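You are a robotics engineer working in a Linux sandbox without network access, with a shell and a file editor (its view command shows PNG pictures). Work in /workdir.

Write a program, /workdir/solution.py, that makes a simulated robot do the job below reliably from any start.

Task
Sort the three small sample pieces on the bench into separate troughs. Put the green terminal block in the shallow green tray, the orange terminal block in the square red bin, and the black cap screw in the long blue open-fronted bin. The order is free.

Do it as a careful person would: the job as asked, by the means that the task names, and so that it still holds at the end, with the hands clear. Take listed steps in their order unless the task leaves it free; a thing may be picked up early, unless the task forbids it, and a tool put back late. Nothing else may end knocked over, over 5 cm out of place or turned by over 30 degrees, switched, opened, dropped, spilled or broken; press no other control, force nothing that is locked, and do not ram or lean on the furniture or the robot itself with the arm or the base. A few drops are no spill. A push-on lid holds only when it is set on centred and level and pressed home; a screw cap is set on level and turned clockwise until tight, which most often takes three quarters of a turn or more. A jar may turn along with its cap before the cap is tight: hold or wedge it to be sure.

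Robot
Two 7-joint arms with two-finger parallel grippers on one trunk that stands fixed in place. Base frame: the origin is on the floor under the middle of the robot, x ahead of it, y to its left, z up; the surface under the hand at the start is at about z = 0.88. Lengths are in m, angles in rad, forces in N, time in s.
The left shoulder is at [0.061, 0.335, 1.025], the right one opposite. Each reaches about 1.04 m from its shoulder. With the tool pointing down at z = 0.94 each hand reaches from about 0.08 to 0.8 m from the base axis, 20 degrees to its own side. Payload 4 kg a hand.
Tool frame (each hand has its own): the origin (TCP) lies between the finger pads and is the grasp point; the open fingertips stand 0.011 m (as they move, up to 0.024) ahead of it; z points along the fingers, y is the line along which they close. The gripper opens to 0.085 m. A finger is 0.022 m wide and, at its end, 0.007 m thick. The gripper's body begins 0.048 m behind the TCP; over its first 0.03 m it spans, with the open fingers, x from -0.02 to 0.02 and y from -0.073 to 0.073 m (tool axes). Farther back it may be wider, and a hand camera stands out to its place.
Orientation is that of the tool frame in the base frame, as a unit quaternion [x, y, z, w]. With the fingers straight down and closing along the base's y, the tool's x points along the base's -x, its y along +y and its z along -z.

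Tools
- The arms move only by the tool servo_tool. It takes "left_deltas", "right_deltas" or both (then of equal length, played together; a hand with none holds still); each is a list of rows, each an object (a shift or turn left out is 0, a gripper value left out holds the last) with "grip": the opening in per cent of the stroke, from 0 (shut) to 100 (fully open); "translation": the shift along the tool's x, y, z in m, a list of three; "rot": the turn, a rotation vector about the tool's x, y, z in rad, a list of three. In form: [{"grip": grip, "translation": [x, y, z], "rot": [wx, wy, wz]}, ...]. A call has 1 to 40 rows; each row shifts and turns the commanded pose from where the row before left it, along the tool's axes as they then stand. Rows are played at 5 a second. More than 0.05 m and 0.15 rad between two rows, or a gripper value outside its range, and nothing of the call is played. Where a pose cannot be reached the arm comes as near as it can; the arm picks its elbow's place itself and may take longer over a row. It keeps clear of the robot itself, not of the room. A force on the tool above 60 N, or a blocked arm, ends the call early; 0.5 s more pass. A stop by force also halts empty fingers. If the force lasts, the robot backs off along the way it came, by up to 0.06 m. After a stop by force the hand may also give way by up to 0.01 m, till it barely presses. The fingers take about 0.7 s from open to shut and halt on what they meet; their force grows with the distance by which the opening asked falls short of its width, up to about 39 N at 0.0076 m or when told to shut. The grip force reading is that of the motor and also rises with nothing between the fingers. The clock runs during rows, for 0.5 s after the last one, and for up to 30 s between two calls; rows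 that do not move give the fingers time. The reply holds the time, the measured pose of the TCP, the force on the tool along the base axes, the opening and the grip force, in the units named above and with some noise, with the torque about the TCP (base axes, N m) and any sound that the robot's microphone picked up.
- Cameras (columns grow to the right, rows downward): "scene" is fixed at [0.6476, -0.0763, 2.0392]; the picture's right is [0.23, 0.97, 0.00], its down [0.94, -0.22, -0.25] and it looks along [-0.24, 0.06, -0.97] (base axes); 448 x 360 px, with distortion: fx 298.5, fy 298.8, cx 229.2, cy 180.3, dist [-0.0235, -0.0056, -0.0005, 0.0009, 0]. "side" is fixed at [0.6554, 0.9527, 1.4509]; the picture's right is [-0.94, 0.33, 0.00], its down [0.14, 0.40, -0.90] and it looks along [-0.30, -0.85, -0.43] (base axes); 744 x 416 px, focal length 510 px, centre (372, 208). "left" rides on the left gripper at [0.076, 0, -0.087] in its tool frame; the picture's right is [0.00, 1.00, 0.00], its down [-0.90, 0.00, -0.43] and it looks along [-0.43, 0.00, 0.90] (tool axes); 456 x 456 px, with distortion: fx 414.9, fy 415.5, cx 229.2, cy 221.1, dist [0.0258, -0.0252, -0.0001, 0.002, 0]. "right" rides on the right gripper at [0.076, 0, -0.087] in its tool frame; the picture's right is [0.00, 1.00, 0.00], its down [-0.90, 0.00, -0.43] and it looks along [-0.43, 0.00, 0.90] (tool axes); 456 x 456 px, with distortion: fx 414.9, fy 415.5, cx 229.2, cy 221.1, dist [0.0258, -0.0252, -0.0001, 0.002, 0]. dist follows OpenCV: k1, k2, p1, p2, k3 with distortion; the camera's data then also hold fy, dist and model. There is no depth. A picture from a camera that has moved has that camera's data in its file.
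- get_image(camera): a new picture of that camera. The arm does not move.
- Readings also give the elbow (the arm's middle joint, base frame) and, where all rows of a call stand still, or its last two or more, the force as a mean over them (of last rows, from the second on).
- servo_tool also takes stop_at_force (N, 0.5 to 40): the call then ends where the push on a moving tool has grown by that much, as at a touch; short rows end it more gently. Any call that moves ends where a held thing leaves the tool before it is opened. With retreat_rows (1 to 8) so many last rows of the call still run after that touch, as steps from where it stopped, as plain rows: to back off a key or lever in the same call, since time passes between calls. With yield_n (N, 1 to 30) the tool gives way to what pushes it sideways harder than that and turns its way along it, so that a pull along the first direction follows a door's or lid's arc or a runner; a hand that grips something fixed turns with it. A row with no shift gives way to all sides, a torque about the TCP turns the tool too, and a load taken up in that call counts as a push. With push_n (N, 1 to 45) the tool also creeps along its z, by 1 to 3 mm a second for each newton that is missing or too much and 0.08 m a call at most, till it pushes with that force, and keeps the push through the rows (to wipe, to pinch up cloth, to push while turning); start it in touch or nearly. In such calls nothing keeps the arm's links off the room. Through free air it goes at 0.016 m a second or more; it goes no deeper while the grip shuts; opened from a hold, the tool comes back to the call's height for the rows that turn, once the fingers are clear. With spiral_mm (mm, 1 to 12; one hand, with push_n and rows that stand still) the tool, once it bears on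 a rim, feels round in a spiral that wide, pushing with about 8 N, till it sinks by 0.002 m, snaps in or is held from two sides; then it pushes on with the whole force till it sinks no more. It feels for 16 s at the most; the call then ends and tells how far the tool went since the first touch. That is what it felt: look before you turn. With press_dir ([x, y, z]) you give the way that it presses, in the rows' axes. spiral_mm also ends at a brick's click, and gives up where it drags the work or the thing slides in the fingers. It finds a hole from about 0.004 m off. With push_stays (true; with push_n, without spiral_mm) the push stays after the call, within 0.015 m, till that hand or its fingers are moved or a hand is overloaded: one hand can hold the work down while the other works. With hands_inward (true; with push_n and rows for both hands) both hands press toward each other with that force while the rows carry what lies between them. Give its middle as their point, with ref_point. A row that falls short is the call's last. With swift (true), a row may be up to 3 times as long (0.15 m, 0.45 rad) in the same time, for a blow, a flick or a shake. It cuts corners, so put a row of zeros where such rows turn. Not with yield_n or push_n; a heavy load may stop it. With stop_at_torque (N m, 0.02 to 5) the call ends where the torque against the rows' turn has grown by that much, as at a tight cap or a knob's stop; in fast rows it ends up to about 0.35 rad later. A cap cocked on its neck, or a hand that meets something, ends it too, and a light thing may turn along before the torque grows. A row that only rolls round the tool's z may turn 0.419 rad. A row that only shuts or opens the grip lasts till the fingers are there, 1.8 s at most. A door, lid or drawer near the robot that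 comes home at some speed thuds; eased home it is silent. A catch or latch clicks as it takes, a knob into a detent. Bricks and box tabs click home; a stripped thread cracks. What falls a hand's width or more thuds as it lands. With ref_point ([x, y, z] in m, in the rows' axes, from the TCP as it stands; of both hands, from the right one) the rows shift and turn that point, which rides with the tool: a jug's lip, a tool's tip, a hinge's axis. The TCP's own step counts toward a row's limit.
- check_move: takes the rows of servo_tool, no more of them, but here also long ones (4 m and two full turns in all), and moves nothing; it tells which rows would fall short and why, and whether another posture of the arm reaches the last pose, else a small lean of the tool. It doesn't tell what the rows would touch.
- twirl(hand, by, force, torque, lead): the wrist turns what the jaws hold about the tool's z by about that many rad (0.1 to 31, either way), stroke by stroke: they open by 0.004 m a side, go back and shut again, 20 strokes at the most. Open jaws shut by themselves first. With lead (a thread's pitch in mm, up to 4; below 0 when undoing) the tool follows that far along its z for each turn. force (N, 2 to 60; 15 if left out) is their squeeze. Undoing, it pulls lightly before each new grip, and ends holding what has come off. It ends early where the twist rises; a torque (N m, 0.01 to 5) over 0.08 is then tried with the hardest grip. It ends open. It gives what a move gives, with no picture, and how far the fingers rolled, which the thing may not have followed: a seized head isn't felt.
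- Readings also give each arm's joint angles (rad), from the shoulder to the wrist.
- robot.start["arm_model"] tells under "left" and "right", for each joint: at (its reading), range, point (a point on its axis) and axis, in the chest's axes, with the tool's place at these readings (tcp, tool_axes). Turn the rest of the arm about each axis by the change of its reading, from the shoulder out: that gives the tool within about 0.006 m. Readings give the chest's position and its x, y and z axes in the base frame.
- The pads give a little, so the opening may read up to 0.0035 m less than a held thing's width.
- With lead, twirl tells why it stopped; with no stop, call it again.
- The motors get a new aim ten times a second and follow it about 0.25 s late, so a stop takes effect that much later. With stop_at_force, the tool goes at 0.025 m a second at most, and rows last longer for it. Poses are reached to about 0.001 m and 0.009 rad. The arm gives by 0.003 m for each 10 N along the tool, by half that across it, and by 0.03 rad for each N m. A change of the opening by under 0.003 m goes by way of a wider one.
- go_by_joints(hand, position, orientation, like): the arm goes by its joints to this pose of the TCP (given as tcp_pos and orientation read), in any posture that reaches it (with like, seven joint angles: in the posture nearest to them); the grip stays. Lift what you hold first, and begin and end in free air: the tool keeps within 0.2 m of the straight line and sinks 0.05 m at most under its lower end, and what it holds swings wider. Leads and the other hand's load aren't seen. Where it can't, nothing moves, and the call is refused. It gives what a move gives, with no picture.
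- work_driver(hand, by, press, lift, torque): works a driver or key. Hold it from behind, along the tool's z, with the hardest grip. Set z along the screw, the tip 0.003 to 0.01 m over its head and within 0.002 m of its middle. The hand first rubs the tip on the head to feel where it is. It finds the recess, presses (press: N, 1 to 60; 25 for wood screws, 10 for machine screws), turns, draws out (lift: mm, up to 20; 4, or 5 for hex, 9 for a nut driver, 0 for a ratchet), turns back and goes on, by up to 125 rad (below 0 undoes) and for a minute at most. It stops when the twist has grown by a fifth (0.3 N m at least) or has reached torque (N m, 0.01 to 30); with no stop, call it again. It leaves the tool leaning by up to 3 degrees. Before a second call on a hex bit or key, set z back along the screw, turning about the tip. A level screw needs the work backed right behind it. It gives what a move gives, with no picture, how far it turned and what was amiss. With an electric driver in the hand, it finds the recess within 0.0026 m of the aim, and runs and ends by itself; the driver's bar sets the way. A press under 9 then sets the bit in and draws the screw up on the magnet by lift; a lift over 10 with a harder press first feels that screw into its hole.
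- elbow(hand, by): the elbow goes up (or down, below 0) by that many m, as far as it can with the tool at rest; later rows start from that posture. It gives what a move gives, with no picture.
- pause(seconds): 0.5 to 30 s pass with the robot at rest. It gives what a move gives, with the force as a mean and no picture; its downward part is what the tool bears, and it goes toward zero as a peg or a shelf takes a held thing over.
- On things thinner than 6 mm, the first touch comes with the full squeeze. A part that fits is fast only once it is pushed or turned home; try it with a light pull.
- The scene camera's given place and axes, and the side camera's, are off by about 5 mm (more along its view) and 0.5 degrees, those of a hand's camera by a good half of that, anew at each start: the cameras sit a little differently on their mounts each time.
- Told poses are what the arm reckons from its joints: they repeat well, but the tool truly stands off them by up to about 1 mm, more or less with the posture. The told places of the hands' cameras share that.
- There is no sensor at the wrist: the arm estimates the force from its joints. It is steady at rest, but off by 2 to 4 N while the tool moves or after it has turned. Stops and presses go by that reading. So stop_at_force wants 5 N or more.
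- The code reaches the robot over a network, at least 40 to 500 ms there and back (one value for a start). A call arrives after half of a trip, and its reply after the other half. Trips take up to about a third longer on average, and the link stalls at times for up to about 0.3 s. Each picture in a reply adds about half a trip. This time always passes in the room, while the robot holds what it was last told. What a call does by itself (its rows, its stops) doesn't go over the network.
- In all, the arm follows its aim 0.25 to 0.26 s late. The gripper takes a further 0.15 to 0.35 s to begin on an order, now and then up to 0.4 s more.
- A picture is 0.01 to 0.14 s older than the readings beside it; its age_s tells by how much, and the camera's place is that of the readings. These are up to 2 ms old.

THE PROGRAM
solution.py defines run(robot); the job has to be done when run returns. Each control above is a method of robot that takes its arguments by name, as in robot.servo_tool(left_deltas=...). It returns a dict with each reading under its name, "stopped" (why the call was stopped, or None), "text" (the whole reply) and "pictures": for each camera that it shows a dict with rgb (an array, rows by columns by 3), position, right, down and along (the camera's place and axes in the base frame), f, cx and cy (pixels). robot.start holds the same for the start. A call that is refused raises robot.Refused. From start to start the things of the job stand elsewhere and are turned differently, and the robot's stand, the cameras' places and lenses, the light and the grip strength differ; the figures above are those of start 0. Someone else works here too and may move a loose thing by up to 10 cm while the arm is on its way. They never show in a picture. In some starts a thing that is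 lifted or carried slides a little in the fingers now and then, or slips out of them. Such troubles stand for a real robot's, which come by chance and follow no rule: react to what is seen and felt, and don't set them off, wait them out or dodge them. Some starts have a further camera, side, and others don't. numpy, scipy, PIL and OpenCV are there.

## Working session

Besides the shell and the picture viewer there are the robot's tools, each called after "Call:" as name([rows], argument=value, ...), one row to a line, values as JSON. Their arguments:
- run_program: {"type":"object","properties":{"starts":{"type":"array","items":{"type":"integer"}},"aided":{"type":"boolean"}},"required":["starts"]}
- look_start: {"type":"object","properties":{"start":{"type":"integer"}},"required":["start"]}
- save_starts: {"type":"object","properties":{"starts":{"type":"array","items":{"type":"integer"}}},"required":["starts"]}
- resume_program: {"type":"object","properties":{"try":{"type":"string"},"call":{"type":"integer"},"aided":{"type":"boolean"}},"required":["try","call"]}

Start 0 reads:
clock: 0.0
left_tcp_pos: [0.3754, 0.2652, 1.1962]
left_orientation: [0.001, 1.0, 0.0, 0.0]
left_wrist_force: [0.0, 0.0, 0.0]
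left_ft_torque: [0.0, 0.0, 0.0]
left_width: 0.0853
left_gripper_force: 0.0
left_joint angles: [0.168, 0.033, -0.033, 1.346, 0.002, 1.763, 2.943]
left_elbow: [0.0741, 0.333, 1.445]
right_tcp_pos: [0.356, -0.1221, 1.196]
right_orientation: [0.0, 1.0, 0.0, 0.0]
right_wrist_force: [0.0, 0.0, 0.0]
right_ft_torque: [0.0, 0.0, 0.0]
right_width: 0.0853
right_gripper_force: 0.2
right_joint angles: [0.581, 0.129, -0.033, 1.239, 0.003, 1.773, 2.527]
right_elbow: [0.108, -0.3049, 1.4419]
chest position: [-0.0, -0.0, 1.0247]
chest axes: [[1.0, 0.0, 0.0], [0.0, 1.0, 0.0], [0.0, 0.0, 1.0]]
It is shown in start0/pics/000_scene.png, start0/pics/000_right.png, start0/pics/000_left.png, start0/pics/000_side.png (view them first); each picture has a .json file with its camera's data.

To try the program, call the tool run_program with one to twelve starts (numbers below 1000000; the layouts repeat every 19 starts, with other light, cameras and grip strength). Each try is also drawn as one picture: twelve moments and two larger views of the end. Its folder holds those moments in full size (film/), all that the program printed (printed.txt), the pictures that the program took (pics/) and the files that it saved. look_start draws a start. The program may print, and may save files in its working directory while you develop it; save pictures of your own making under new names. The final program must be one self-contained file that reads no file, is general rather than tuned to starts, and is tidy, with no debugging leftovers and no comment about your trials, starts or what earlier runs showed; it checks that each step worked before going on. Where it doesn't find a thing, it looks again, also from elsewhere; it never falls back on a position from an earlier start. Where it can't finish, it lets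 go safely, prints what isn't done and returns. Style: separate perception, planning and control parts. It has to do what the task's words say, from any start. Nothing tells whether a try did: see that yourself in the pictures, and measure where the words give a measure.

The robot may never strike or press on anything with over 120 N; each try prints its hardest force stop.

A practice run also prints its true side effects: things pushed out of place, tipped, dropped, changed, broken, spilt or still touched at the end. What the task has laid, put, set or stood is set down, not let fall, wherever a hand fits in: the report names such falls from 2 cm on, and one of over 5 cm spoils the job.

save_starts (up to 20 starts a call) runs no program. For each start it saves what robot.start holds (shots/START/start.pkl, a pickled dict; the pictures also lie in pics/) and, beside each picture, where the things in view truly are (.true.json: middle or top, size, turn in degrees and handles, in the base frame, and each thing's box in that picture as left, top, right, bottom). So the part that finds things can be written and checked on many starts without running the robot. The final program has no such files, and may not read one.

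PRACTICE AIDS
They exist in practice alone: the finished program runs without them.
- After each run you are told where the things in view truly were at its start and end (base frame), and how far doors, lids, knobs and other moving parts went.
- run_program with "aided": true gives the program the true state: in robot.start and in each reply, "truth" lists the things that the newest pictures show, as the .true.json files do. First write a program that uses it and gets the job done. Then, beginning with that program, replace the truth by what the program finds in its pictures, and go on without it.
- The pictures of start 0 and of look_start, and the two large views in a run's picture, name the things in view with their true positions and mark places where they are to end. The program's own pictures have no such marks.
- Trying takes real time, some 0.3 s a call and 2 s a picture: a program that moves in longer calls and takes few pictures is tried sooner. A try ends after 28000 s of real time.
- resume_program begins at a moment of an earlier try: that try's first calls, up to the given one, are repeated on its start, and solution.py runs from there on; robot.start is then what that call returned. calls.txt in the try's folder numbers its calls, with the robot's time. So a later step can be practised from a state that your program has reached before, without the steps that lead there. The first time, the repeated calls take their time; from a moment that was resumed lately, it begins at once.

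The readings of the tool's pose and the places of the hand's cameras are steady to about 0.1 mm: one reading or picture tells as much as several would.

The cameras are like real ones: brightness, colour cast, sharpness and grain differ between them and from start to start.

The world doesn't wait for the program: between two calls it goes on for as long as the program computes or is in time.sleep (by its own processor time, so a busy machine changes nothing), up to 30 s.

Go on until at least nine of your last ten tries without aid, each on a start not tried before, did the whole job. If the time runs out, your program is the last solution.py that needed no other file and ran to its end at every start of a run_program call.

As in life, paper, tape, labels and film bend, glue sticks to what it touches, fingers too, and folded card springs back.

```bash
cd /workdir; ls -laR . | head -50; cat start0/pics/*.json; nproc; python3 -c "import cv2, scipy, numpy, sys; print(cv2.__version__, scipy.__version__, numpy.__version__, sys.version)"; pip list 2>/dev/null
```

```text
.:
total 16
drwxr-xr-x  4 agent agent 4096 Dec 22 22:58 .
drwxr-xr-x 22 root  root  4096 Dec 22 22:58 ..
drwxr-xr-x  2 agent agent 4096 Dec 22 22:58 pics
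drwxr-xr-x  3 agent agent 4096 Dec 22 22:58 start0

./pics:
total 8
drwxr-xr-x 2 agent agent 4096 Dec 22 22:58 .
drwxr-xr-x 4 agent agent 4096 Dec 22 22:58 ..

./start0:
total 12
drwxr-xr-x 3 agent agent 4096 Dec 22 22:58 .
drwxr-xr-x 4 agent agent 4096 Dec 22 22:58 ..
drwxr-xr-x 2 agent agent 4096 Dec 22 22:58 pics

./start0/pics:
total 1148
drwxr-xr-x 2 agent agent   4096 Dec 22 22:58 .
drwxr-xr-x 3 agent agent   4096 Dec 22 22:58 ..
-rw-r--r-- 1 agent agent    273 Jan  1  1970 000_left.json
-rw-r--r-- 1 agent agent 246607 Jan  1  1970 000_left.png
-rw-r--r-- 1 agent agent    272 Jan  1  1970 000_right.json
-rw-r--r-- 1 agent agent 224904 Jan  1  1970 000_right.png
-rw-r--r-- 1 agent agent    277 Jan  1  1970 000_scene.json
-rw-r--r-- 1 agent agent 262083 Jan  1  1970 000_scene.png
-rw-r--r-- 1 agent agent    195 Jan  1  1970 000_side.json
-rw-r--r-- 1 agent agent 413461 Jan  1  1970 000_side.png
{"position": [0.2987, 0.2653, 1.2829], "right": [0.0012, 1.0, 0.0002], "down": [0.9024, -0.0011, 0.4308], "along": [0.4308, -0.0002, -0.9024], "f": 414.9, "cx": 229.2, "cy": 221.1, "fy": 415.5, "dist": [0.0258, -0.0252, -0.0001, 0.002, 0], "model": "radial", "age_s": 0.04}{"position": [0.2791, -0.1216, 1.2825], "right": [0.0002, 1.0, 0.0006], "down": [0.9024, -0.0004, 0.431], "along": [0.431, 0.0004, -0.9024], "f": 414.9, "cx": 229.2, "cy": 221.1, "fy": 415.5, "dist": [0.0258, -0.0252, -0.0001, 0.002, 0], "model": "radial", "age_s": 0.032}{"position": [0.6476, -0.0763, 2.0392], "right": [0.2265, 0.974, 0.0], "down": [0.9435, -0.2194, -0.2484], "along": [-0.2419, 0.0563, -0.9687], "f": 298.5, "cx": 229.2, "cy": 180.3, "fy": 298.8, "dist": [-0.0235, -0.0056, -0.0005, 0.0009, 0], "model": "radial", "age_s": 0.025}{"position": [0.6554, 0.9527, 1.4509], "right": [-0.944, 0.33, 0.0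], "down": [0.1412, 0.4038, -0.9039], "along": [-0.2983, -0.8532, -0.4277], "f": 509.7, "cx": 372.0, "cy": 208.0, "age_s": 0.027}2
4.12.0 1.16.1 2.3.5 3.13.15 (main, Aug  5 2026, 12:25:43) [GCC 15.3.0]
```

View /workdir/start0/pics/000_scene.png

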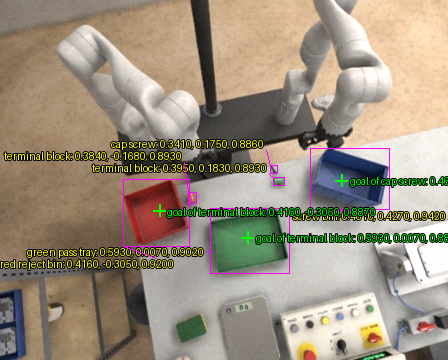

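View /workdir/start0/pics/000_right.png

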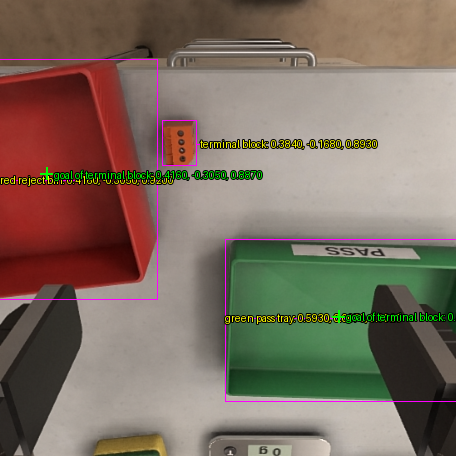

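View /workdir/start0/pics/000_left.png

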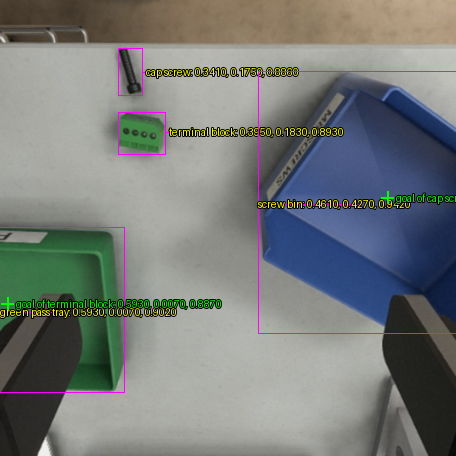

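View /workdir/start0/pics/000_side.png

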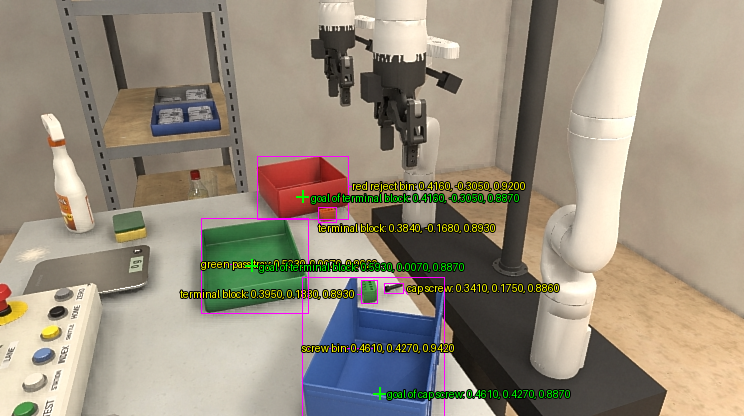

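Call:
save_starts(starts=[0,1,2,3,4,5,6,7,8,9,10,11,12,13,14,15,16,17,18])

```text
shots/0: start.pkl, pics/000_scene.true.json, pics/000_right.true.json, pics/000_left.true.json, pics/000_side.true.json
shots/1: start.pkl, pics/000_scene.true.json, pics/000_right.true.json, pics/000_left.true.json, pics/000_side.true.json
shots/2: start.pkl, pics/000_scene.true.json, pics/000_right.true.json, pics/000_left.true.json, pics/000_side.true.json
shots/3: start.pkl, pics/000_scene.true.json, pics/000_right.true.json, pics/000_left.true.json, pics/000_side.true.json
shots/4: start.pkl, pics/000_scene.true.json, pics/000_right.true.json, pics/000_left.true.json, pics/000_side.true.json
shots/5: start.pkl, pics/000_scene.true.json, pics/000_right.true.json, pics/000_left.true.json, pics/000_side.true.json
shots/6: start.pkl, pics/000_scene.true.json, pics/000_right.true.json, pics/000_left.true.json, pics/000_side.true.json
shots/7: start.pkl, pics/000_scene.true.json, pics/000_right.true.json, pics/000_left.true.json, pics/000_side.true.json
shots/8: start.pkl, pics/000_scene.true.json, pics/000_right.true.json, pics/000_left.true.json, pics/000_side.true.json
shots/9: start.pkl, pics/000_scene.true.json, pics/000_right.true.json, pics/000_left.true.json, pics/000_side.true.json
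shots/10: start.pkl, pics/000_scene.true.json, pics/000_right.true.json, pics/000_left.true.json, pics/000_side.true.json
shots/11: start.pkl, pics/000_scene.true.json, pics/000_right.true.json, pics/000_left.true.json, pics/000_side.true.json
shots/12: start.pkl, pics/000_scene.true.json, pics/000_right.true.json, pics/000_left.true.json, pics/000_side.true.json
shots/13: start.pkl, pics/000_scene.true.json, pics/000_right.true.json, pics/000_left.true.json, pics/000_side.true.json
shots/14: start.pkl, pics/000_scene.true.json, pics/000_right.true.json, pics/000_left.true.json, pics/000_side.true.json
shots/15: start.pkl, pics/000_scene.true.json, pics/000_right.true.json, pics/000_left.true.json, pics/000_side.true.json
shots/16: start.pkl, pics/000_scene.true.json, pics/000_right.true.json, pics/000_left.true.json, pics/000_side.true.json
shots/17: start.pkl, pics/000_scene.true.json, pics/000_right.true.json, pics/000_left.true.json, pics/000_side.true.json
shots/18: start.pkl, pics/000_scene.true.json, pics/000_right.true.json, pics/000_left.true.json, pics/000_side.true.json
```

```bash
cd /workdir; ls shots/0 shots/0/pics; cat shots/0/pics/000_scene.true.json; echo; python3 -c "
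import pickle
d=pickle.load(open('shots/0/start.pkl','rb'))
for k,v in d.items():
    if k=='pictures':
        for c,p in v.items(): print(c,{a:(b.shape if a=='rgb' else b) for a,b in p.items()})
    else: print(k,':',v)
"
```

```text
shots/0:
pics
start.pkl

shots/0/pics:
000_left.json
000_left.png
000_left.true.json
000_right.json
000_right.png
000_right.true.json
000_scene.json
000_scene.png
000_scene.true.json
000_side.json
000_side.png
000_side.true.json
{"time_s": 0.0, "things": [{"name": "terminal block", "centre": [0.395, 0.183, 0.893], "size": [0.037, 0.027, 0.026], "yaw": 80.0, "tilt": 0, "foot_top_z": [0.88, 0.906], "box": [273, 177, 284, 185]}, {"name": "green pass tray", "centre": [0.593, 0.007, 0.902], "size": [0.26, 0.19, 0.045], "yaw": -92.0, "tilt": 0, "foot_top_z": [0.88, 0.925], "box": [210, 208, 289, 273]}, {"name": "terminal block", "centre": [0.384, -0.168, 0.893], "size": [0.037, 0.027, 0.026], "yaw": 2.0, "tilt": 0, "foot_top_z": [0.88, 0.906], "box": [188, 192, 196, 203]}, {"name": "red reject bin", "centre": [0.416, -0.305, 0.92], "size": [0.19, 0.19, 0.08], "yaw": -82.0, "tilt": 0, "foot_top_z": [0.88, 0.96], "box": [123, 179, 189, 246]}, {"name": "cap screw", "centre": [0.341, 0.175, 0.886], "size": [0.037, 0.013, 0.013], "yaw": 13.0, "tilt": 5, "foot_top_z": [0.878, 0.894], "box": [270, 165, 277, 173]}, {"name": "screw bin", "centre": [0.461, 0.427, 0.942], "size": [0.15, 0.235, 0.125], "yaw": -32.0, "tilt": 0, "foot_top_z": [0.88, 1.005], "handles": [[0.401, 0.33, 0.945]], "box": [310, 148, 389, 209]}]}
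stopped : None
text : clock: 0.0
left_tcp_pos: [0.3754, 0.2652, 1.1962]
left_orientation: [0.001, 1.0, 0.0, 0.0]
left_wrist_force: [0.0, 0.0, 0.0]
left_ft_torque: [0.0, 0.0, 0.0]
left_width: 0.0853
left_gripper_force: 0.0
left_joint angles: [0.168, 0.033, -0.033, 1.346, 0.002, 1.763, 2.943]
left_elbow: [0.0741, 0.333, 1.445]
right_tcp_pos: [0.356, -0.1221, 1.196]
right_orientation: [0.0, 1.0, 0.0, 0.0]
right_wrist_force: [0.0, 0.0, 0.0]
right_ft_torque: [0.0, 0.0, 0.0]
right_width: 0.0853
right_gripper_force: 0.2
right_joint angles: [0.581, 0.129, -0.033, 1.239, 0.003, 1.773, 2.527]
right_elbow: [0.108, -0.3049, 1.4419]
chest position: [-0.0, -0.0, 1.0247]
chest axes: [[1.0, 0.0, 0.0], [0.0, 1.0, 0.0], [0.0, 0.0, 1.0]]
clock : 0.0
left_tcp_pos : [0.3754, 0.2652, 1.1962]
left_orientation : [0.001, 1.0, 0.0, 0.0]
left_wrist_force : [0.0, 0.0, 0.0]
left_ft_torque : [0.0, 0.0, 0.0]
left_width : 0.0853
left_gripper_force : 0.0
left_joint angles : [0.168, 0.033, -0.033, 1.346, 0.002, 1.763, 2.943]
left_elbow : [0.0741, 0.333, 1.445]
right_tcp_pos : [0.356, -0.1221, 1.196]
right_orientation : [0.0, 1.0, 0.0, 0.0]
right_wrist_force : [0.0, 0.0, 0.0]
right_ft_torque : [0.0, 0.0, 0.0]
right_width : 0.0853
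right_gripper_force : 0.2
right_joint angles : [0.581, 0.129, -0.033, 1.239, 0.003, 1.773, 2.527]
right_elbow : [0.108, -0.3049, 1.4419]
chest position : [-0.0, -0.0, 1.0247]
chest axes : [[1.0, 0.0, 0.0], [0.0, 1.0, 0.0], [0.0, 0.0, 1.0]]
scene {'position': array([ 0.6476, -0.0763,  2.0392]), 'right': array([0.2265, 0.974 , 0.    ]), 'down': array([ 0.9435, -0.2194, -0.2484]), 'along': array([-0.2419,  0.0563, -0.9687]), 'f': 298.5, 'cx': 229.2, 'cy': 180.3, 'fy': 298.8, 'dist': array([-0.0235, -0.0056, -0.0005,  0.0009,  0.    ]), 'model': 'radial', 'age_s': 0.025, 'rgb': (360, 448, 3)}
right {'position': array([ 0.2791, -0.1216,  1.2825]), 'right': array([2.e-04, 1.e+00, 6.e-04]), 'down': array([ 9.024e-01, -4.000e-04,  4.310e-01]), 'along': array([ 4.310e-01,  4.000e-04, -9.024e-01]), 'f': 414.9, 'cx': 229.2, 'cy': 221.1, 'fy': 415.5, 'dist': array([ 0.0258, -0.0252, -0.0001,  0.002 ,  0.    ]), 'model': 'radial', 'age_s': 0.032, 'rgb': (456, 456, 3)}
left {'position': array([0.2987, 0.2653, 1.2829]), 'right': array([1.2e-03, 1.0e+00, 2.0e-04]), 'down': array([ 0.9024, -0.0011,  0.4308]), 'along': array([ 4.308e-01, -2.000e-04, -9.024e-01]), 'f': 414.9, 'cx': 229.2, 'cy': 221.1, 'fy': 415.5, 'dist': array([ 0.0258, -0.0252, -0.0001,  0.002 ,  0.    ]), 'model': 'radial', 'age_s': 0.04, 'rgb': (456, 456, 3)}
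side {'position': array([0.6554, 0.9527, 1.4509]), 'right': array([-0.944,  0.33 ,  0.   ]), 'down': array([ 0.1412,  0.4038, -0.9039]), 'along': array([-0.2983, -0.8532, -0.4277]), 'f': 509.7, 'cx': 372.0, 'cy': 208.0, 'age_s': 0.027, 'rgb': (416, 744, 3)}
arm_model : {'left': {'at': [0.16738, 0.03299, -0.03316, 1.34495, 0.00087, 1.76331, 2.94245], 'range': [[-3.05433, 3.05433], [-2.19911, 2.19911], [-3.05433, 3.05433], [0.03491, 2.53073], [-3.05433, 3.05433], [-2.04204, 2.04204], [-3.05433, 3.05433]], 'point': [[0.06, 0.33, -0.1284], [0.0609, 0.3353, 0.0], [0.0688, 0.3404, 0.2103], [0.0744, 0.333, 0.4205], [0.2736, 0.2861, 0.4605], [0.3755, 0.2652, 0.4808], [0.3755, 0.265, 0.3133]], 'axis': [[0.0, 0.0, -1.0], [0.1665, 0.986, 0.0], [0.0326, -0.0055, 0.9995], [0.1991, 0.98, -0.0011], [0.9619, -0.1952, 0.1916], [0.199, 0.98, -0.0002], [0.0002, -0.0003, -1.0]], 'slides': [False, False, False, False, False, False, False], 'tcp': [0.3755, 0.265, 0.1713], 'tool_axes': [[-1.0, 0.0012, -0.0002], [0.0012, 1.0, -0.0003], [0.0002, -0.0003, -1.0]]}, 'right': {'at': [0.58207, 0.12881, -0.03264, 1.23866, 0.00419, 1.77378, 2.52793], 'range': [[-3.05433, 3.05433], [-2.19911, 2.19911], [-3.05433, 3.05433], [0.03491, 2.53073], [-3.05433, 3.05433], [-2.04204, 2.04204], [-3.05433, 3.05433]], 'point': [[0.06, -0.33, -0.1284], [0.063, -0.3345, 0.0], [0.089, -0.325, 0.2086], [0.1079, -0.3049, 0.4173], [0.2712, -0.1821, 0.4594], [0.3559, -0.1223, 0.4808], [0.3558, -0.1221, 0.3134]], 'axis': [[0.0, 0.0, 1.0], [-0.5497, 0.8354, 0.0], [-0.1073, -0.0706, -0.9917], [-0.5765, 0.8171, 0.0042], [-0.8007, -0.5639, -0.2019], [-0.5758, 0.8176, 0.0], [-0.0003, -0.0003, 1.0]], 'slides': [False, False, False, False, False, False, False], 'tcp': [0.3559, -0.122, 0.1713], 'tool_axes': [[-1.0, 0.0001, -0.0003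], [0.0001, 1.0, 0.0003], [0.0003, 0.0003, -1.0]]}}
```

```bash
cd /workdir; mkdir -p dev view; cat > dev/summ.py <<'E'
import pickle, json, sys, glob, os
import numpy as np, cv2
starts=[int(a) for a in sys.argv[1:]] or range(19)
for s in starts:
    d=pickle.load(open(f'shots/{s}/start.pkl','rb'))
    print('==',s,'L',d['left_tcp_pos'],d['left_orientation'],'R',d['right_tcp_pos'],d['right_orientation'],'chest',d['chest position'],{k:v['rgb'].shape[:2] for k,v in d['pictures'].items()})
    print('   scene',d['pictures']['scene']['position'],d['pictures']['scene']['along'],d['pictures']['scene']['f'], 'hand f',d['pictures']['left']['f'])
    seen={}
    for f in sorted(glob.glob(f'shots/{s}/pics/*.true.json')):
        cam=os.path.basename(f)[4:-10]
        for t in json.load(open(f))['things']:
            key=(t['name'],tuple(t['centre']))
            seen.setdefault(key,[t,[]])[1].append(cam)
    for k,(t,c) in sorted(seen.items()):
        print('   %-16s'%t['name'],t['centre'],t['size'],t['yaw'],t['tilt'],t['foot_top_z'],t.get('handles',''),c)
E
python3 dev/summ.py
```

```text
== 0 L [0.3754, 0.2652, 1.1962] [0.001, 1.0, 0.0, 0.0] R [0.356, -0.1221, 1.196] [0.0, 1.0, 0.0, 0.0] chest [-0.0, -0.0, 1.0247] {'scene': (360, 448), 'right': (456, 456), 'left': (456, 456), 'side': (416, 744)}
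   scene [ 0.6476 -0.0763  2.0392] [-0.2419  0.0563 -0.9687] 298.5 hand f 414.9
   cap screw        [0.341, 0.175, 0.886] [0.037, 0.013, 0.013] 13.0 5 [0.878, 0.894]  ['left', 'right', 'scene', 'side']
   green pass tray  [0.593, 0.007, 0.902] [0.26, 0.19, 0.045] -92.0 0 [0.88, 0.925]  ['left', 'right', 'scene', 'side']
   red reject bin   [0.416, -0.305, 0.92] [0.19, 0.19, 0.08] -82.0 0 [0.88, 0.96]  ['left', 'right', 'scene', 'side']
   screw bin        [0.461, 0.427, 0.942] [0.15, 0.235, 0.125] -32.0 0 [0.88, 1.005] [[0.401, 0.33, 0.945]] ['left', 'right', 'scene', 'side']
   terminal block   [0.384, -0.168, 0.893] [0.037, 0.027, 0.026] 2.0 0 [0.88, 0.906]  ['left', 'right', 'scene', 'side']
   terminal block   [0.395, 0.183, 0.893] [0.037, 0.027, 0.026] 80.0 0 [0.88, 0.906]  ['left', 'right', 'scene', 'side']
== 1 L [0.3254, 0.1891, 1.1959] [-0.001, 1.0, 0.0, 0.0] R [0.3623, -0.1023, 1.196] [-0.001, 1.0, 0.0, 0.001] chest [0.0001, 0.0001, 1.0247] {'scene': (360, 448), 'right': (456, 456), 'left': (456, 456), 'side': (416, 744)}
   scene [ 0.5431 -0.0123  2.0178] [-0.0608  0.0349 -0.9975] 337.1 hand f 414.9
   cap screw        [0.498, 0.066, 0.886] [0.037, 0.013, 0.013] 77.0 5 [0.878, 0.894]  ['left', 'right', 'scene', 'side']
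   green pass tray  [0.65, 0.03, 0.902] [0.26, 0.19, 0.045] -90.0 0 [0.88, 0.925]  ['left', 'right', 'scene', 'side']
   red reject bin   [0.462, -0.247, 0.92] [0.19, 0.19, 0.08] -121.0 0 [0.88, 0.96]  ['left', 'right', 'scene', 'side']
   screw bin        [0.665, 0.329, 0.942] [0.15, 0.235, 0.125] -37.0 0 [0.88, 1.005] [[0.597, 0.237, 0.945]] ['left', 'right', 'scene', 'side']
   terminal block   [0.391, -0.055, 0.893] [0.037, 0.027, 0.026] 110.0 0 [0.88, 0.906]  ['left', 'right', 'scene', 'side']
   terminal block   [0.454, 0.123, 0.893] [0.037, 0.027, 0.026] 132.0 0 [0.88, 0.906]  ['left', 'right', 'scene', 'side']
== 2 L [0.3485, 0.1415, 1.1962] [0.0, 1.0, 0.0, 0.001] R [0.3308, -0.1792, 1.1956] [-0.001, 1.0, -0.002, -0.001] chest [0.0001, 0.0, 1.0248] {'scene': (360, 448), 'right': (456, 456), 'left': (456, 456), 'side': (416, 744)}
   scene [0.5112 0.0558 2.1338] [-0.0362  0.0296 -0.9989] 328.3 hand f 414.9
   cap screw        [0.397, -0.112, 0.886] [0.037, 0.013, 0.013] 37.0 5 [0.878, 0.894]  ['left', 'right', 'scene', 'side']
   green pass tray  [0.612, 0.038, 0.902] [0.26, 0.19, 0.045] -87.0 0 [0.88, 0.925]  ['left', 'right', 'scene', 'side']
   red reject bin   [0.585, -0.321, 0.92] [0.19, 0.19, 0.08] 177.0 0 [0.88, 0.96]  ['left', 'right', 'scene', 'side']
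   screw bin        [0.568, 0.456, 0.942] [0.15, 0.235, 0.125] 168.0 0 [0.88, 1.005] [[0.591, 0.568, 0.945]] ['left', 'right', 'scene', 'side']
   terminal block   [0.422, -0.183, 0.893] [0.037, 0.027, 0.026] -9.0 0 [0.88, 0.906]  ['left', 'right', 'scene', 'side']
   terminal block   [0.439, 0.027, 0.893] [0.037, 0.027, 0.026] 92.0 0 [0.88, 0.906]  ['left', 'right', 'scene', 'side']
== 3 L [0.3392, 0.1625, 1.1958] [0.0, 1.0, 0.0, 0.0] R [0.3534, -0.1292, 1.1961] [0.0, 1.0, 0.0, 0.0] chest [0.0001, -0.0001, 1.025] {'scene': (360, 448), 'right': (456, 456), 'left': (456, 456), 'side': (416, 744)}
   scene [ 0.4596 -0.0827  2.1005] [-0.0345  0.094  -0.995 ] 300.6 hand f 414.9
   cap screw        [0.382, -0.031, 0.886] [0.037, 0.013, 0.013] 3.0 5 [0.878, 0.894]  ['left', 'right', 'scene', 'side']
   green pass tray  [0.65, 0.011, 0.902] [0.26, 0.19, 0.045] 2.0 0 [0.88, 0.925]  ['left', 'right', 'scene', 'side']
   red reject bin   [0.623, -0.317, 0.92] [0.19, 0.19, 0.08] -93.0 0 [0.88, 0.96]  ['left', 'right', 'scene', 'side']
   screw bin        [0.495, 0.357, 0.942] [0.15, 0.235, 0.125] 155.0 0 [0.88, 1.005] [[0.543, 0.461, 0.945]] ['left', 'right', 'scene', 'side']
   terminal block   [0.37, 0.106, 0.893] [0.037, 0.027, 0.026] 169.0 0 [0.88, 0.906]  ['left', 'right', 'scene', 'side']
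   terminal block   [0.581, -0.137, 0.893] [0.037, 0.027, 0.026] 46.0 0 [0.88, 0.906]  ['left', 'right', 'scene', 'side']
== 4 L [0.3452, 0.1509, 1.1961] [-0.001, 1.0, -0.001, 0.002] R [0.343, -0.1542, 1.1964] [0.0, 1.0, 0.0, 0.001] chest [0.0, 0.0, 1.0248] {'scene': (360, 448), 'right': (456, 456), 'left': (456, 456), 'side': (416, 744)}
   scene [ 0.5966 -0.0095  2.0644] [-0.139  -0.0478 -0.9891] 369.9 hand f 414.9
   cap screw        [0.37, 0.217, 0.886] [0.037, 0.013, 0.013] 88.0 5 [0.878, 0.894]  ['left', 'right', 'scene', 'side']
   green pass tray  [0.597, -0.053, 0.902] [0.26, 0.19, 0.045] -3.0 0 [0.88, 0.925]  ['left', 'right', 'scene', 'side']
   red reject bin   [0.598, -0.316, 0.92] [0.19, 0.19, 0.08] 70.0 0 [0.88, 0.96]  ['left', 'right', 'scene', 'side']
   screw bin        [0.67, 0.259, 0.942] [0.15, 0.235, 0.125] 3.0 0 [0.88, 1.005] [[0.676, 0.145, 0.945]] ['left', 'right', 'scene', 'side']
   terminal block   [0.367, -0.144, 0.893] [0.037, 0.027, 0.026] 69.0 0 [0.88, 0.906]  ['left', 'right', 'scene', 'side']
   terminal block   [0.415, -0.012, 0.893] [0.037, 0.027, 0.026] -177.0 0 [0.88, 0.906]  ['left', 'right', 'scene', 'side']
== 5 L [0.3412, 0.1591, 1.2347] [0.0, 1.0, 0.0, 0.001] R [0.3489, -0.1406, 1.1959] [0.0, 1.0, 0.0, 0.0] chest [-0.0001, 0.0, 1.0247] {'scene': (360, 448), 'right': (456, 456), 'left': (456, 456), 'side': (416, 744)}
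   scene [0.798  0.0622 2.0189] [-0.3412 -0.0267 -0.9396] 414.3 hand f 414.9
   cap screw        [0.346, -0.052, 0.886] [0.037, 0.013, 0.013] 105.0 5 [0.878, 0.894]  ['left', 'right', 'scene', 'side']
   green pass tray  [0.659, 0.069, 0.902] [0.26, 0.19, 0.045] 87.0 0 [0.88, 0.925]  ['left', 'right', 'scene', 'side']
   red reject bin   [0.645, -0.263, 0.92] [0.19, 0.19, 0.08] 1.0 0 [0.88, 0.96]  ['left', 'right', 'scene', 'side']
   screw bin        [0.459, 0.351, 0.942] [0.15, 0.235, 0.125] -66.0 0 [0.88, 1.005] [[0.354, 0.305, 0.945]] ['left', 'right', 'scene', 'side']
   terminal block   [0.409, -0.251, 0.893] [0.037, 0.027, 0.026] -172.0 0 [0.88, 0.906]  ['left', 'right', 'scene', 'side']
   terminal block   [0.488, 0.029, 0.893] [0.037, 0.027, 0.026] 123.0 0 [0.88, 0.906]  ['left', 'right', 'scene', 'side']
== 6 L [0.3609, 0.1039, 1.223] [0.0, 1.0, 0.002, -0.001] R [0.3355, -0.1691, 1.1962] [0.0, 1.0, 0.001, 0.0] chest [0.0, 0.0001, 1.0249] {'scene': (360, 448), 'right': (456, 456), 'left': (456, 456), 'side': (416, 744)}
   scene [ 0.7005 -0.1449  2.0453] [-0.1204  0.1517 -0.9811] 306.2 hand f 414.9
   cap screw        [0.373, -0.012, 0.886] [0.037, 0.013, 0.013] -93.0 5 [0.878, 0.894]  ['left', 'right', 'scene', 'side']
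   green pass tray  [0.546, -0.003, 0.902] [0.26, 0.19, 0.045] 5.0 0 [0.88, 0.925]  ['left', 'right', 'scene', 'side']
   red reject bin   [0.636, -0.343, 0.92] [0.19, 0.19, 0.08] -97.0 0 [0.88, 0.96]  ['left', 'right', 'scene', 'side']
   screw bin        [0.741, 0.263, 0.942] [0.15, 0.235, 0.125] 172.0 0 [0.88, 1.005] [[0.756, 0.376, 0.945]] ['left', 'right', 'scene', 'side']
   terminal block   [0.35, 0.2, 0.893] [0.037, 0.027, 0.026] 175.0 0 [0.88, 0.906]  ['left', 'right', 'scene', 'side']
   terminal block   [0.462, -0.303, 0.893] [0.037, 0.027, 0.026] -158.0 0 [0.88, 0.906]  ['left', 'right', 'scene', 'side']
== 7 L [0.3493, 0.1415, 1.1957] [0.0, 1.0, 0.0, 0.001] R [0.3318, -0.1775, 1.196] [0.0, 1.0, 0.0, 0.0] chest [-0.0001, -0.0, 1.0248] {'scene': (360, 448), 'right': (456, 456), 'left': (456, 456), 'side': (416, 744)}
   scene [0.6496 0.2806 1.9288] [-0.2459 -0.2427 -0.9384] 357.2 hand f 414.9
   cap screw        [0.394, -0.101, 0.886] [0.037, 0.013, 0.013] 101.0 5 [0.878, 0.894]  ['left', 'right', 'scene', 'side']
   green pass tray  [0.616, -0.076, 0.902] [0.26, 0.19, 0.045] -177.0 0 [0.88, 0.925]  ['left', 'right', 'scene', 'side']
   red reject bin   [0.45, -0.325, 0.92] [0.19, 0.19, 0.08] -176.0 0 [0.88, 0.96]  ['left', 'right', 'scene', 'side']
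   screw bin        [0.722, 0.221, 0.942] [0.15, 0.235, 0.125] 129.0 0 [0.88, 1.005] [[0.811, 0.293, 0.945]] ['left', 'right', 'scene', 'side']
   terminal block   [0.348, -0.061, 0.893] [0.037, 0.027, 0.026] -114.0 0 [0.88, 0.906]  ['left', 'right', 'scene', 'side']
   terminal block   [0.4, 0.257, 0.893] [0.037, 0.027, 0.026] 77.0 0 [0.88, 0.906]  ['left', 'right', 'scene', 'side']
== 8 L [0.3399, 0.1621, 1.1961] [-0.001, 1.0, 0.0, 0.0] R [0.348, -0.1433, 1.1959] [0.0, 1.0, 0.0, 0.0] chest [0.0001, 0.0002, 1.0246] {'scene': (360, 448), 'right': (456, 456), 'left': (456, 456), 'side': (416, 744)}
   scene [0.6578 0.2768 2.0526] [-0.1193 -0.2172 -0.9688] 359.6 hand f 414.9
   cap screw        [0.559, -0.191, 0.886] [0.037, 0.013, 0.013] -68.0 5 [0.878, 0.894]  ['left', 'right', 'scene', 'side']
   green pass tray  [0.681, 0.056, 0.902] [0.26, 0.19, 0.045] -79.0 0 [0.88, 0.925]  ['left', 'right', 'scene', 'side']
   red reject bin   [0.697, -0.258, 0.92] [0.19, 0.19, 0.08] -3.0 0 [0.88, 0.96]  ['left', 'right', 'scene', 'side']
   screw bin        [0.645, 0.353, 0.942] [0.15, 0.235, 0.125] -4.0 0 [0.88, 1.005] [[0.637, 0.239, 0.945]] ['left', 'right', 'scene', 'side']
   terminal block   [0.448, -0.12, 0.893] [0.037, 0.027, 0.026] -40.0 0 [0.88, 0.906]  ['left', 'right', 'scene', 'side']
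   terminal block   [0.473, 0.22, 0.893] [0.037, 0.027, 0.026] -94.0 0 [0.88, 0.906]  ['left', 'right', 'scene', 'side']
== 9 L [0.3294, 0.1806, 1.1963] [0.002, 1.0, -0.001, 0.0] R [0.3481, -0.1429, 1.1958] [0.0, 1.0, 0.0, 0.0] chest [0.0, -0.0001, 1.0247] {'scene': (360, 448), 'right': (456, 456), 'left': (456, 456), 'side': (416, 744)}
   scene [0.665  0.0928 2.1143] [-0.2132  0.041  -0.9762] 378.4 hand f 414.9
   cap screw        [0.4, -0.196, 0.886] [0.037, 0.013, 0.013] -169.0 5 [0.878, 0.894]  ['left', 'right', 'scene', 'side']
   green pass tray  [0.606, 0.021, 0.902] [0.26, 0.19, 0.045] 128.0 0 [0.88, 0.925]  ['left', 'right', 'scene', 'side']
   red reject bin   [0.598, -0.258, 0.92] [0.19, 0.19, 0.08] -174.0 0 [0.88, 0.96]  ['left', 'right', 'scene', 'side']
   screw bin        [0.53, 0.494, 0.942] [0.15, 0.235, 0.125] 4.0 0 [0.88, 1.005] [[0.539, 0.38, 0.945]] ['left', 'right', 'scene', 'side']
   terminal block   [0.307, 0.071, 0.893] [0.037, 0.027, 0.026] -178.0 0 [0.88, 0.906]  ['left', 'right', 'scene', 'side']
   terminal block   [0.337, -0.01, 0.893] [0.037, 0.027, 0.026] -54.0 0 [0.88, 0.906]  ['left', 'right', 'scene', 'side']
== 10 L [0.3451, 0.1498, 1.1961] [0.0, 1.0, 0.0, 0.0] R [0.3623, -0.1011, 1.1961] [0.0, 1.0, 0.0, 0.0] chest [0.0, 0.0001, 1.0248] {'scene': (360, 448), 'right': (456, 456), 'left': (456, 456), 'side': (416, 744)}
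   scene [0.6992 0.1069 2.0372] [-0.1994 -0.1074 -0.974 ] 361.9 hand f 414.9
   cap screw        [0.339, 0.032, 0.886] [0.037, 0.013, 0.013] 50.0 5 [0.878, 0.894]  ['left', 'right', 'scene', 'side']
   green pass tray  [0.6, 0.04, 0.902] [0.26, 0.19, 0.045] 4.0 0 [0.88, 0.925]  ['left', 'right', 'scene', 'side']
   red reject bin   [0.57, -0.317, 0.92] [0.19, 0.19, 0.08] -95.0 0 [0.88, 0.96]  ['left', 'right', 'scene', 'side']
   screw bin        [0.689, 0.336, 0.942] [0.15, 0.235, 0.125] -24.0 0 [0.88, 1.005] [[0.643, 0.231, 0.945]] ['left', 'right', 'scene', 'side']
   terminal block   [0.412, 0.274, 0.893] [0.037, 0.027, 0.026] -32.0 0 [0.88, 0.906]  ['left', 'right', 'scene', 'side']
   terminal block   [0.586, -0.14, 0.893] [0.037, 0.027, 0.026] 126.0 0 [0.88, 0.906]  ['left', 'right', 'scene', 'side']
== 11 L [0.3556, 0.1217, 1.2269] [0.001, 1.0, 0.0, 0.0] R [0.3229, -0.1921, 1.1959] [0.001, 1.0, 0.0, 0.0] chest [0.0, 0.0, 1.0247] {'scene': (360, 448), 'right': (456, 456), 'left': (456, 456), 'side': (416, 744)}
   scene [0.6002 0.1257 2.0511] [-0.1312 -0.1733 -0.9761] 395.3 hand f 414.9
   cap screw        [0.558, -0.078, 0.886] [0.037, 0.013, 0.013] 112.0 5 [0.878, 0.894]  ['left', 'right', 'scene', 'side']
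   green pass tray  [0.73, -0.07, 0.902] [0.26, 0.19, 0.045] -90.0 0 [0.88, 0.925]  ['left', 'right', 'scene', 'side']
   red reject bin   [0.641, -0.35, 0.92] [0.19, 0.19, 0.08] 147.0 0 [0.88, 0.96]  ['left', 'right', 'scene', 'side']
   screw bin        [0.537, 0.236, 0.942] [0.15, 0.235, 0.125] 7.0 0 [0.88, 1.005] [[0.551, 0.122, 0.945]] ['left', 'right', 'scene', 'side']
   terminal block   [0.456, -0.012, 0.893] [0.037, 0.027, 0.026] -88.0 0 [0.88, 0.906]  ['left', 'right', 'scene', 'side']
   terminal block   [0.594, -0.182, 0.893] [0.037, 0.027, 0.026] 118.0 0 [0.88, 0.906]  ['left', 'right', 'scene', 'side']
== 12 L [0.3215, 0.1948, 1.1961] [0.001, 1.0, 0.0, 0.0] R [0.3682, -0.0767, 1.1959] [0.0, 1.0, 0.0, 0.0] chest [0.0001, -0.0, 1.0248] {'scene': (360, 448), 'right': (456, 456), 'left': (456, 456), 'side': (416, 744)}
   scene [ 0.483  -0.1431  2.0573] [-0.118   0.1844 -0.9757] 278.8 hand f 414.9
   cap screw        [0.355, 0.262, 0.886] [0.037, 0.013, 0.013] -165.0 5 [0.878, 0.894]  ['left', 'right', 'scene', 'side']
   green pass tray  [0.628, 0.03, 0.902] [0.26, 0.19, 0.045] -90.0 0 [0.88, 0.925]  ['left', 'right', 'scene', 'side']
   red reject bin   [0.539, -0.277, 0.92] [0.19, 0.19, 0.08] 93.0 0 [0.88, 0.96]  ['left', 'right', 'scene', 'side']
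   screw bin        [0.44, 0.469, 0.942] [0.15, 0.235, 0.125] 86.0 0 [0.88, 1.005] [[0.554, 0.46, 0.945]] ['left', 'right', 'scene', 'side']
   terminal block   [0.4, -0.239, 0.893] [0.037, 0.027, 0.026] -150.0 0 [0.88, 0.906]  ['left', 'right', 'scene', 'side']
   terminal block   [0.45, 0.149, 0.893] [0.037, 0.027, 0.026] 76.0 0 [0.88, 0.906]  ['left', 'right', 'scene', 'side']
== 13 L [0.3479, 0.1431, 1.1961] [0.0, 1.0, 0.0, 0.001] R [0.3351, -0.1711, 1.1962] [0.0, 1.0, 0.0, 0.0] chest [-0.0001, -0.0001, 1.0247] {'scene': (360, 448), 'right': (456, 456), 'left': (456, 456), 'side': (416, 744)}
   scene [0.5603 0.0517 2.0668] [-0.161  -0.0723 -0.9843] 398.1 hand f 414.9
   cap screw        [0.5, 0.082, 0.886] [0.037, 0.013, 0.013] -77.0 5 [0.878, 0.894]  ['left', 'right', 'scene', 'side']
   green pass tray  [0.629, -0.02, 0.902] [0.26, 0.19, 0.045] -90.0 0 [0.88, 0.925]  ['left', 'right', 'scene', 'side']
   red reject bin   [0.512, -0.307, 0.92] [0.19, 0.19, 0.08] 39.0 0 [0.88, 0.96]  ['left', 'right', 'scene', 'side']
   screw bin        [0.523, 0.31, 0.942] [0.15, 0.235, 0.125] 136.0 0 [0.88, 1.005] [[0.603, 0.392, 0.945]] ['left', 'right', 'scene', 'side']
   terminal block   [0.359, -0.115, 0.893] [0.037, 0.027, 0.026] 28.0 0 [0.88, 0.906]  ['left', 'right', 'scene', 'side']
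   terminal block   [0.397, 0.125, 0.893] [0.037, 0.027, 0.026] 104.0 0 [0.88, 0.906]  ['left', 'right', 'scene', 'side']
== 14 L [0.3462, 0.1464, 1.196] [0.0, 1.0, 0.0, 0.0] R [0.3535, -0.1297, 1.1962] [0.0, 1.0, 0.0, 0.0] chest [0.0001, 0.0001, 1.0248] {'scene': (360, 448), 'right': (456, 456), 'left': (456, 456), 'side': (416, 744)}
   scene [ 0.5657 -0.1307  2.0338] [-0.0941  0.1197 -0.9883] 298.5 hand f 414.9
   cap screw        [0.438, 0.138, 0.886] [0.037, 0.013, 0.013] -25.0 5 [0.878, 0.894]  ['left', 'right', 'scene', 'side']
   green pass tray  [0.612, -0.059, 0.902] [0.26, 0.19, 0.045] 15.0 0 [0.88, 0.925]  ['left', 'right', 'scene', 'side']
   red reject bin   [0.557, -0.334, 0.92] [0.19, 0.19, 0.08] 163.0 0 [0.88, 0.96]  ['left', 'right', 'scene', 'side']
   screw bin        [0.674, 0.292, 0.942] [0.15, 0.235, 0.125] -95.0 0 [0.88, 1.005] [[0.56, 0.302, 0.945]] ['left', 'right', 'scene', 'side']
   terminal block   [0.395, 0.255, 0.893] [0.037, 0.027, 0.026] -26.0 0 [0.88, 0.906]  ['left', 'right', 'scene', 'side']
   terminal block   [0.404, -0.333, 0.893] [0.037, 0.027, 0.026] 124.0 0 [0.88, 0.906]  ['left', 'right', 'scene', 'side']
== 15 L [0.3866, 0.2494, 1.1967] [-0.002, 1.0, -0.003, 0.001] R [0.3616, -0.1031, 1.196] [-0.001, 1.0, -0.001, 0.001] chest [0.0, 0.0, 1.0248] {'scene': (360, 448), 'right': (456, 456), 'left': (456, 456), 'side': (416, 744)}
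   scene [0.6984 0.1161 2.008 ] [-0.2436 -0.0501 -0.9686] 418.6 hand f 414.9
   cap screw        [0.374, 0.232, 0.886] [0.037, 0.013, 0.013] 27.0 5 [0.878, 0.894]  ['left', 'right', 'scene', 'side']
   green pass tray  [0.532, 0.012, 0.902] [0.26, 0.19, 0.045] 169.0 0 [0.88, 0.925]  ['left', 'right', 'scene', 'side']
   red reject bin   [0.57, -0.225, 0.92] [0.19, 0.19, 0.08] -90.0 0 [0.88, 0.96]  ['left', 'right', 'scene', 'side']
   screw bin        [0.558, 0.36, 0.942] [0.15, 0.235, 0.125] 127.0 0 [0.88, 1.005] [[0.649, 0.429, 0.945]] ['left', 'right', 'scene', 'side']
   terminal block   [0.428, -0.145, 0.893] [0.037, 0.027, 0.026] 38.0 0 [0.88, 0.906]  ['left', 'right', 'scene', 'side']
   terminal block   [0.571, 0.18, 0.893] [0.037, 0.027, 0.026] 128.0 0 [0.88, 0.906]  ['left', 'right', 'scene', 'side']
== 16 L [0.351, 0.1359, 1.2263] [0.0, 1.0, 0.0, 0.0] R [0.3583, -0.1135, 1.1958] [0.001, 1.0, 0.0, -0.001] chest [-0.0002, 0.0001, 1.0248] {'scene': (360, 448), 'right': (456, 456), 'left': (456, 456), 'side': (416, 744)}
   scene [ 0.701  -0.2195  2.092 ] [-0.181   0.18   -0.9669] 290.1 hand f 414.9
   cap screw        [0.482, -0.111, 0.886] [0.037, 0.013, 0.013] -174.0 5 [0.878, 0.894]  ['left', 'right', 'scene', 'side']
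   green pass tray  [0.678, 0.012, 0.902] [0.26, 0.19, 0.045] 84.0 0 [0.88, 0.925]  ['left', 'right', 'scene', 'side']
   red reject bin   [0.668, -0.313, 0.92] [0.19, 0.19, 0.08] 116.0 0 [0.88, 0.96]  ['left', 'right', 'scene', 'side']
   screw bin        [0.523, 0.336, 0.942] [0.15, 0.235, 0.125] -21.0 0 [0.88, 1.005] [[0.482, 0.229, 0.945]] ['left', 'right', 'scene', 'side']
   terminal block   [0.344, 0.101, 0.893] [0.037, 0.027, 0.026] 143.0 0 [0.88, 0.906]  ['left', 'right', 'scene', 'side']
   terminal block   [0.524, -0.044, 0.893] [0.037, 0.027, 0.026] 131.0 0 [0.88, 0.906]  ['left', 'right', 'scene', 'side']
== 17 L [0.3563, 0.1211, 1.1965] [0.0, 1.0, -0.001, 0.001] R [0.3268, -0.1862, 1.1961] [-0.001, 1.0, -0.001, 0.0] chest [-0.0001, -0.0, 1.0248] {'scene': (360, 448), 'right': (456, 456), 'left': (456, 456), 'side': (416, 744)}
   scene [0.7154 0.1978 2.0284] [-0.1861 -0.2481 -0.9507] 376.2 hand f 414.9
   cap screw        [0.501, 0.112, 0.886] [0.037, 0.013, 0.013] 36.0 5 [0.878, 0.894]  ['left', 'right', 'scene', 'side']
   green pass tray  [0.716, -0.085, 0.902] [0.26, 0.19, 0.045] -8.0 0 [0.88, 0.925]  ['left', 'right', 'scene', 'side']
   red reject bin   [0.677, -0.34, 0.92] [0.19, 0.19, 0.08] -10.0 0 [0.88, 0.96]  ['left', 'right', 'scene', 'side']
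   screw bin        [0.676, 0.261, 0.942] [0.15, 0.235, 0.125] 109.0 0 [0.88, 1.005] [[0.785, 0.297, 0.945]] ['left', 'right', 'scene', 'side']
   terminal block   [0.371, -0.247, 0.893] [0.037, 0.027, 0.026] -79.0 0 [0.88, 0.906]  ['left', 'right', 'scene', 'side']
   terminal block   [0.399, -0.039, 0.893] [0.037, 0.027, 0.026] -174.0 0 [0.88, 0.906]  ['left', 'right', 'scene', 'side']
== 18 L [0.3342, 0.173, 1.2217] [0.0, 1.0, 0.001, -0.001] R [0.3576, -0.117, 1.1955] [0.0, 1.0, 0.0, -0.001] chest [0.0001, 0.0, 1.0247] {'scene': (360, 448), 'right': (456, 456), 'left': (456, 456), 'side': (416, 744)}
   scene [ 0.7228 -0.1056  2.055 ] [-0.2716  0.1441 -0.9516] 330.4 hand f 414.9
   cap screw        [0.399, 0.171, 0.886] [0.037, 0.013, 0.013] 114.0 5 [0.878, 0.894]  ['left', 'right', 'scene', 'side']
   green pass tray  [0.643, 0.095, 0.902] [0.26, 0.19, 0.045] -174.0 0 [0.88, 0.925]  ['left', 'right', 'scene', 'side']
   red reject bin   [0.539, -0.264, 0.92] [0.19, 0.19, 0.08] -149.0 0 [0.88, 0.96]  ['left', 'right', 'scene', 'side']
   screw bin        [0.492, 0.449, 0.942] [0.15, 0.235, 0.125] -126.0 0 [0.88, 1.005] [[0.4, 0.517, 0.945]] ['left', 'right', 'scene', 'side']
   terminal block   [0.34, -0.151, 0.893] [0.037, 0.027, 0.026] 174.0 0 [0.88, 0.906]  ['left', 'right', 'scene', 'side']
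   terminal block   [0.401, 0.09, 0.893] [0.037, 0.027, 0.026] -167.0 0 [0.88, 0.906]  ['left', 'right', 'scene', 'side']
```

```bash
cd /workdir; cat > dev/mont.py <<'E'
import sys, cv2, numpy as np
out=sys.argv[1]; cols=int(sys.argv[2]); W=int(sys.argv[3]); H=int(sys.argv[4])
ims=[]
for f in sys.argv[5:]:
    im=cv2.imread(f)
    if im is None: im=np.zeros((H,W,3),np.uint8)
    s=min(W/im.shape[1],H/im.shape[0])
    im=cv2.resize(im,None,fx=s,fy=s,interpolation=cv2.INTER_AREA if s<1 else cv2.INTER_CUBIC)
    c=np.zeros((H,W,3),np.uint8); c[:min(H,im.shape[0]),:min(W,im.shape[1])]=im[:H,:W]
    cv2.putText(c,f.replace('shots/','').replace('pics/','')[-34:],(3,14),0,0.45,(0,255,255),1)
    ims.append(c)
while len(ims)%cols: ims.append(np.zeros((H,W,3),np.uint8))
cv2.imwrite(out,np.vstack([np.hstack(ims[i:i+cols]) for i in range(0,len(ims),cols)]))
E
python3 dev/mont.py view/a.png 3 560 450 $(for i in 0 1 2 3 4 5 6 7 8; do echo shots/$i/pics/000_scene.png; done)
python3 dev/mont.py view/b.png 4 500 400 $(for i in 9 10 11 12 13 14 15 16 17 18; do echo shots/$i/pics/000_scene.png; done)
```

```text
(no output)
```

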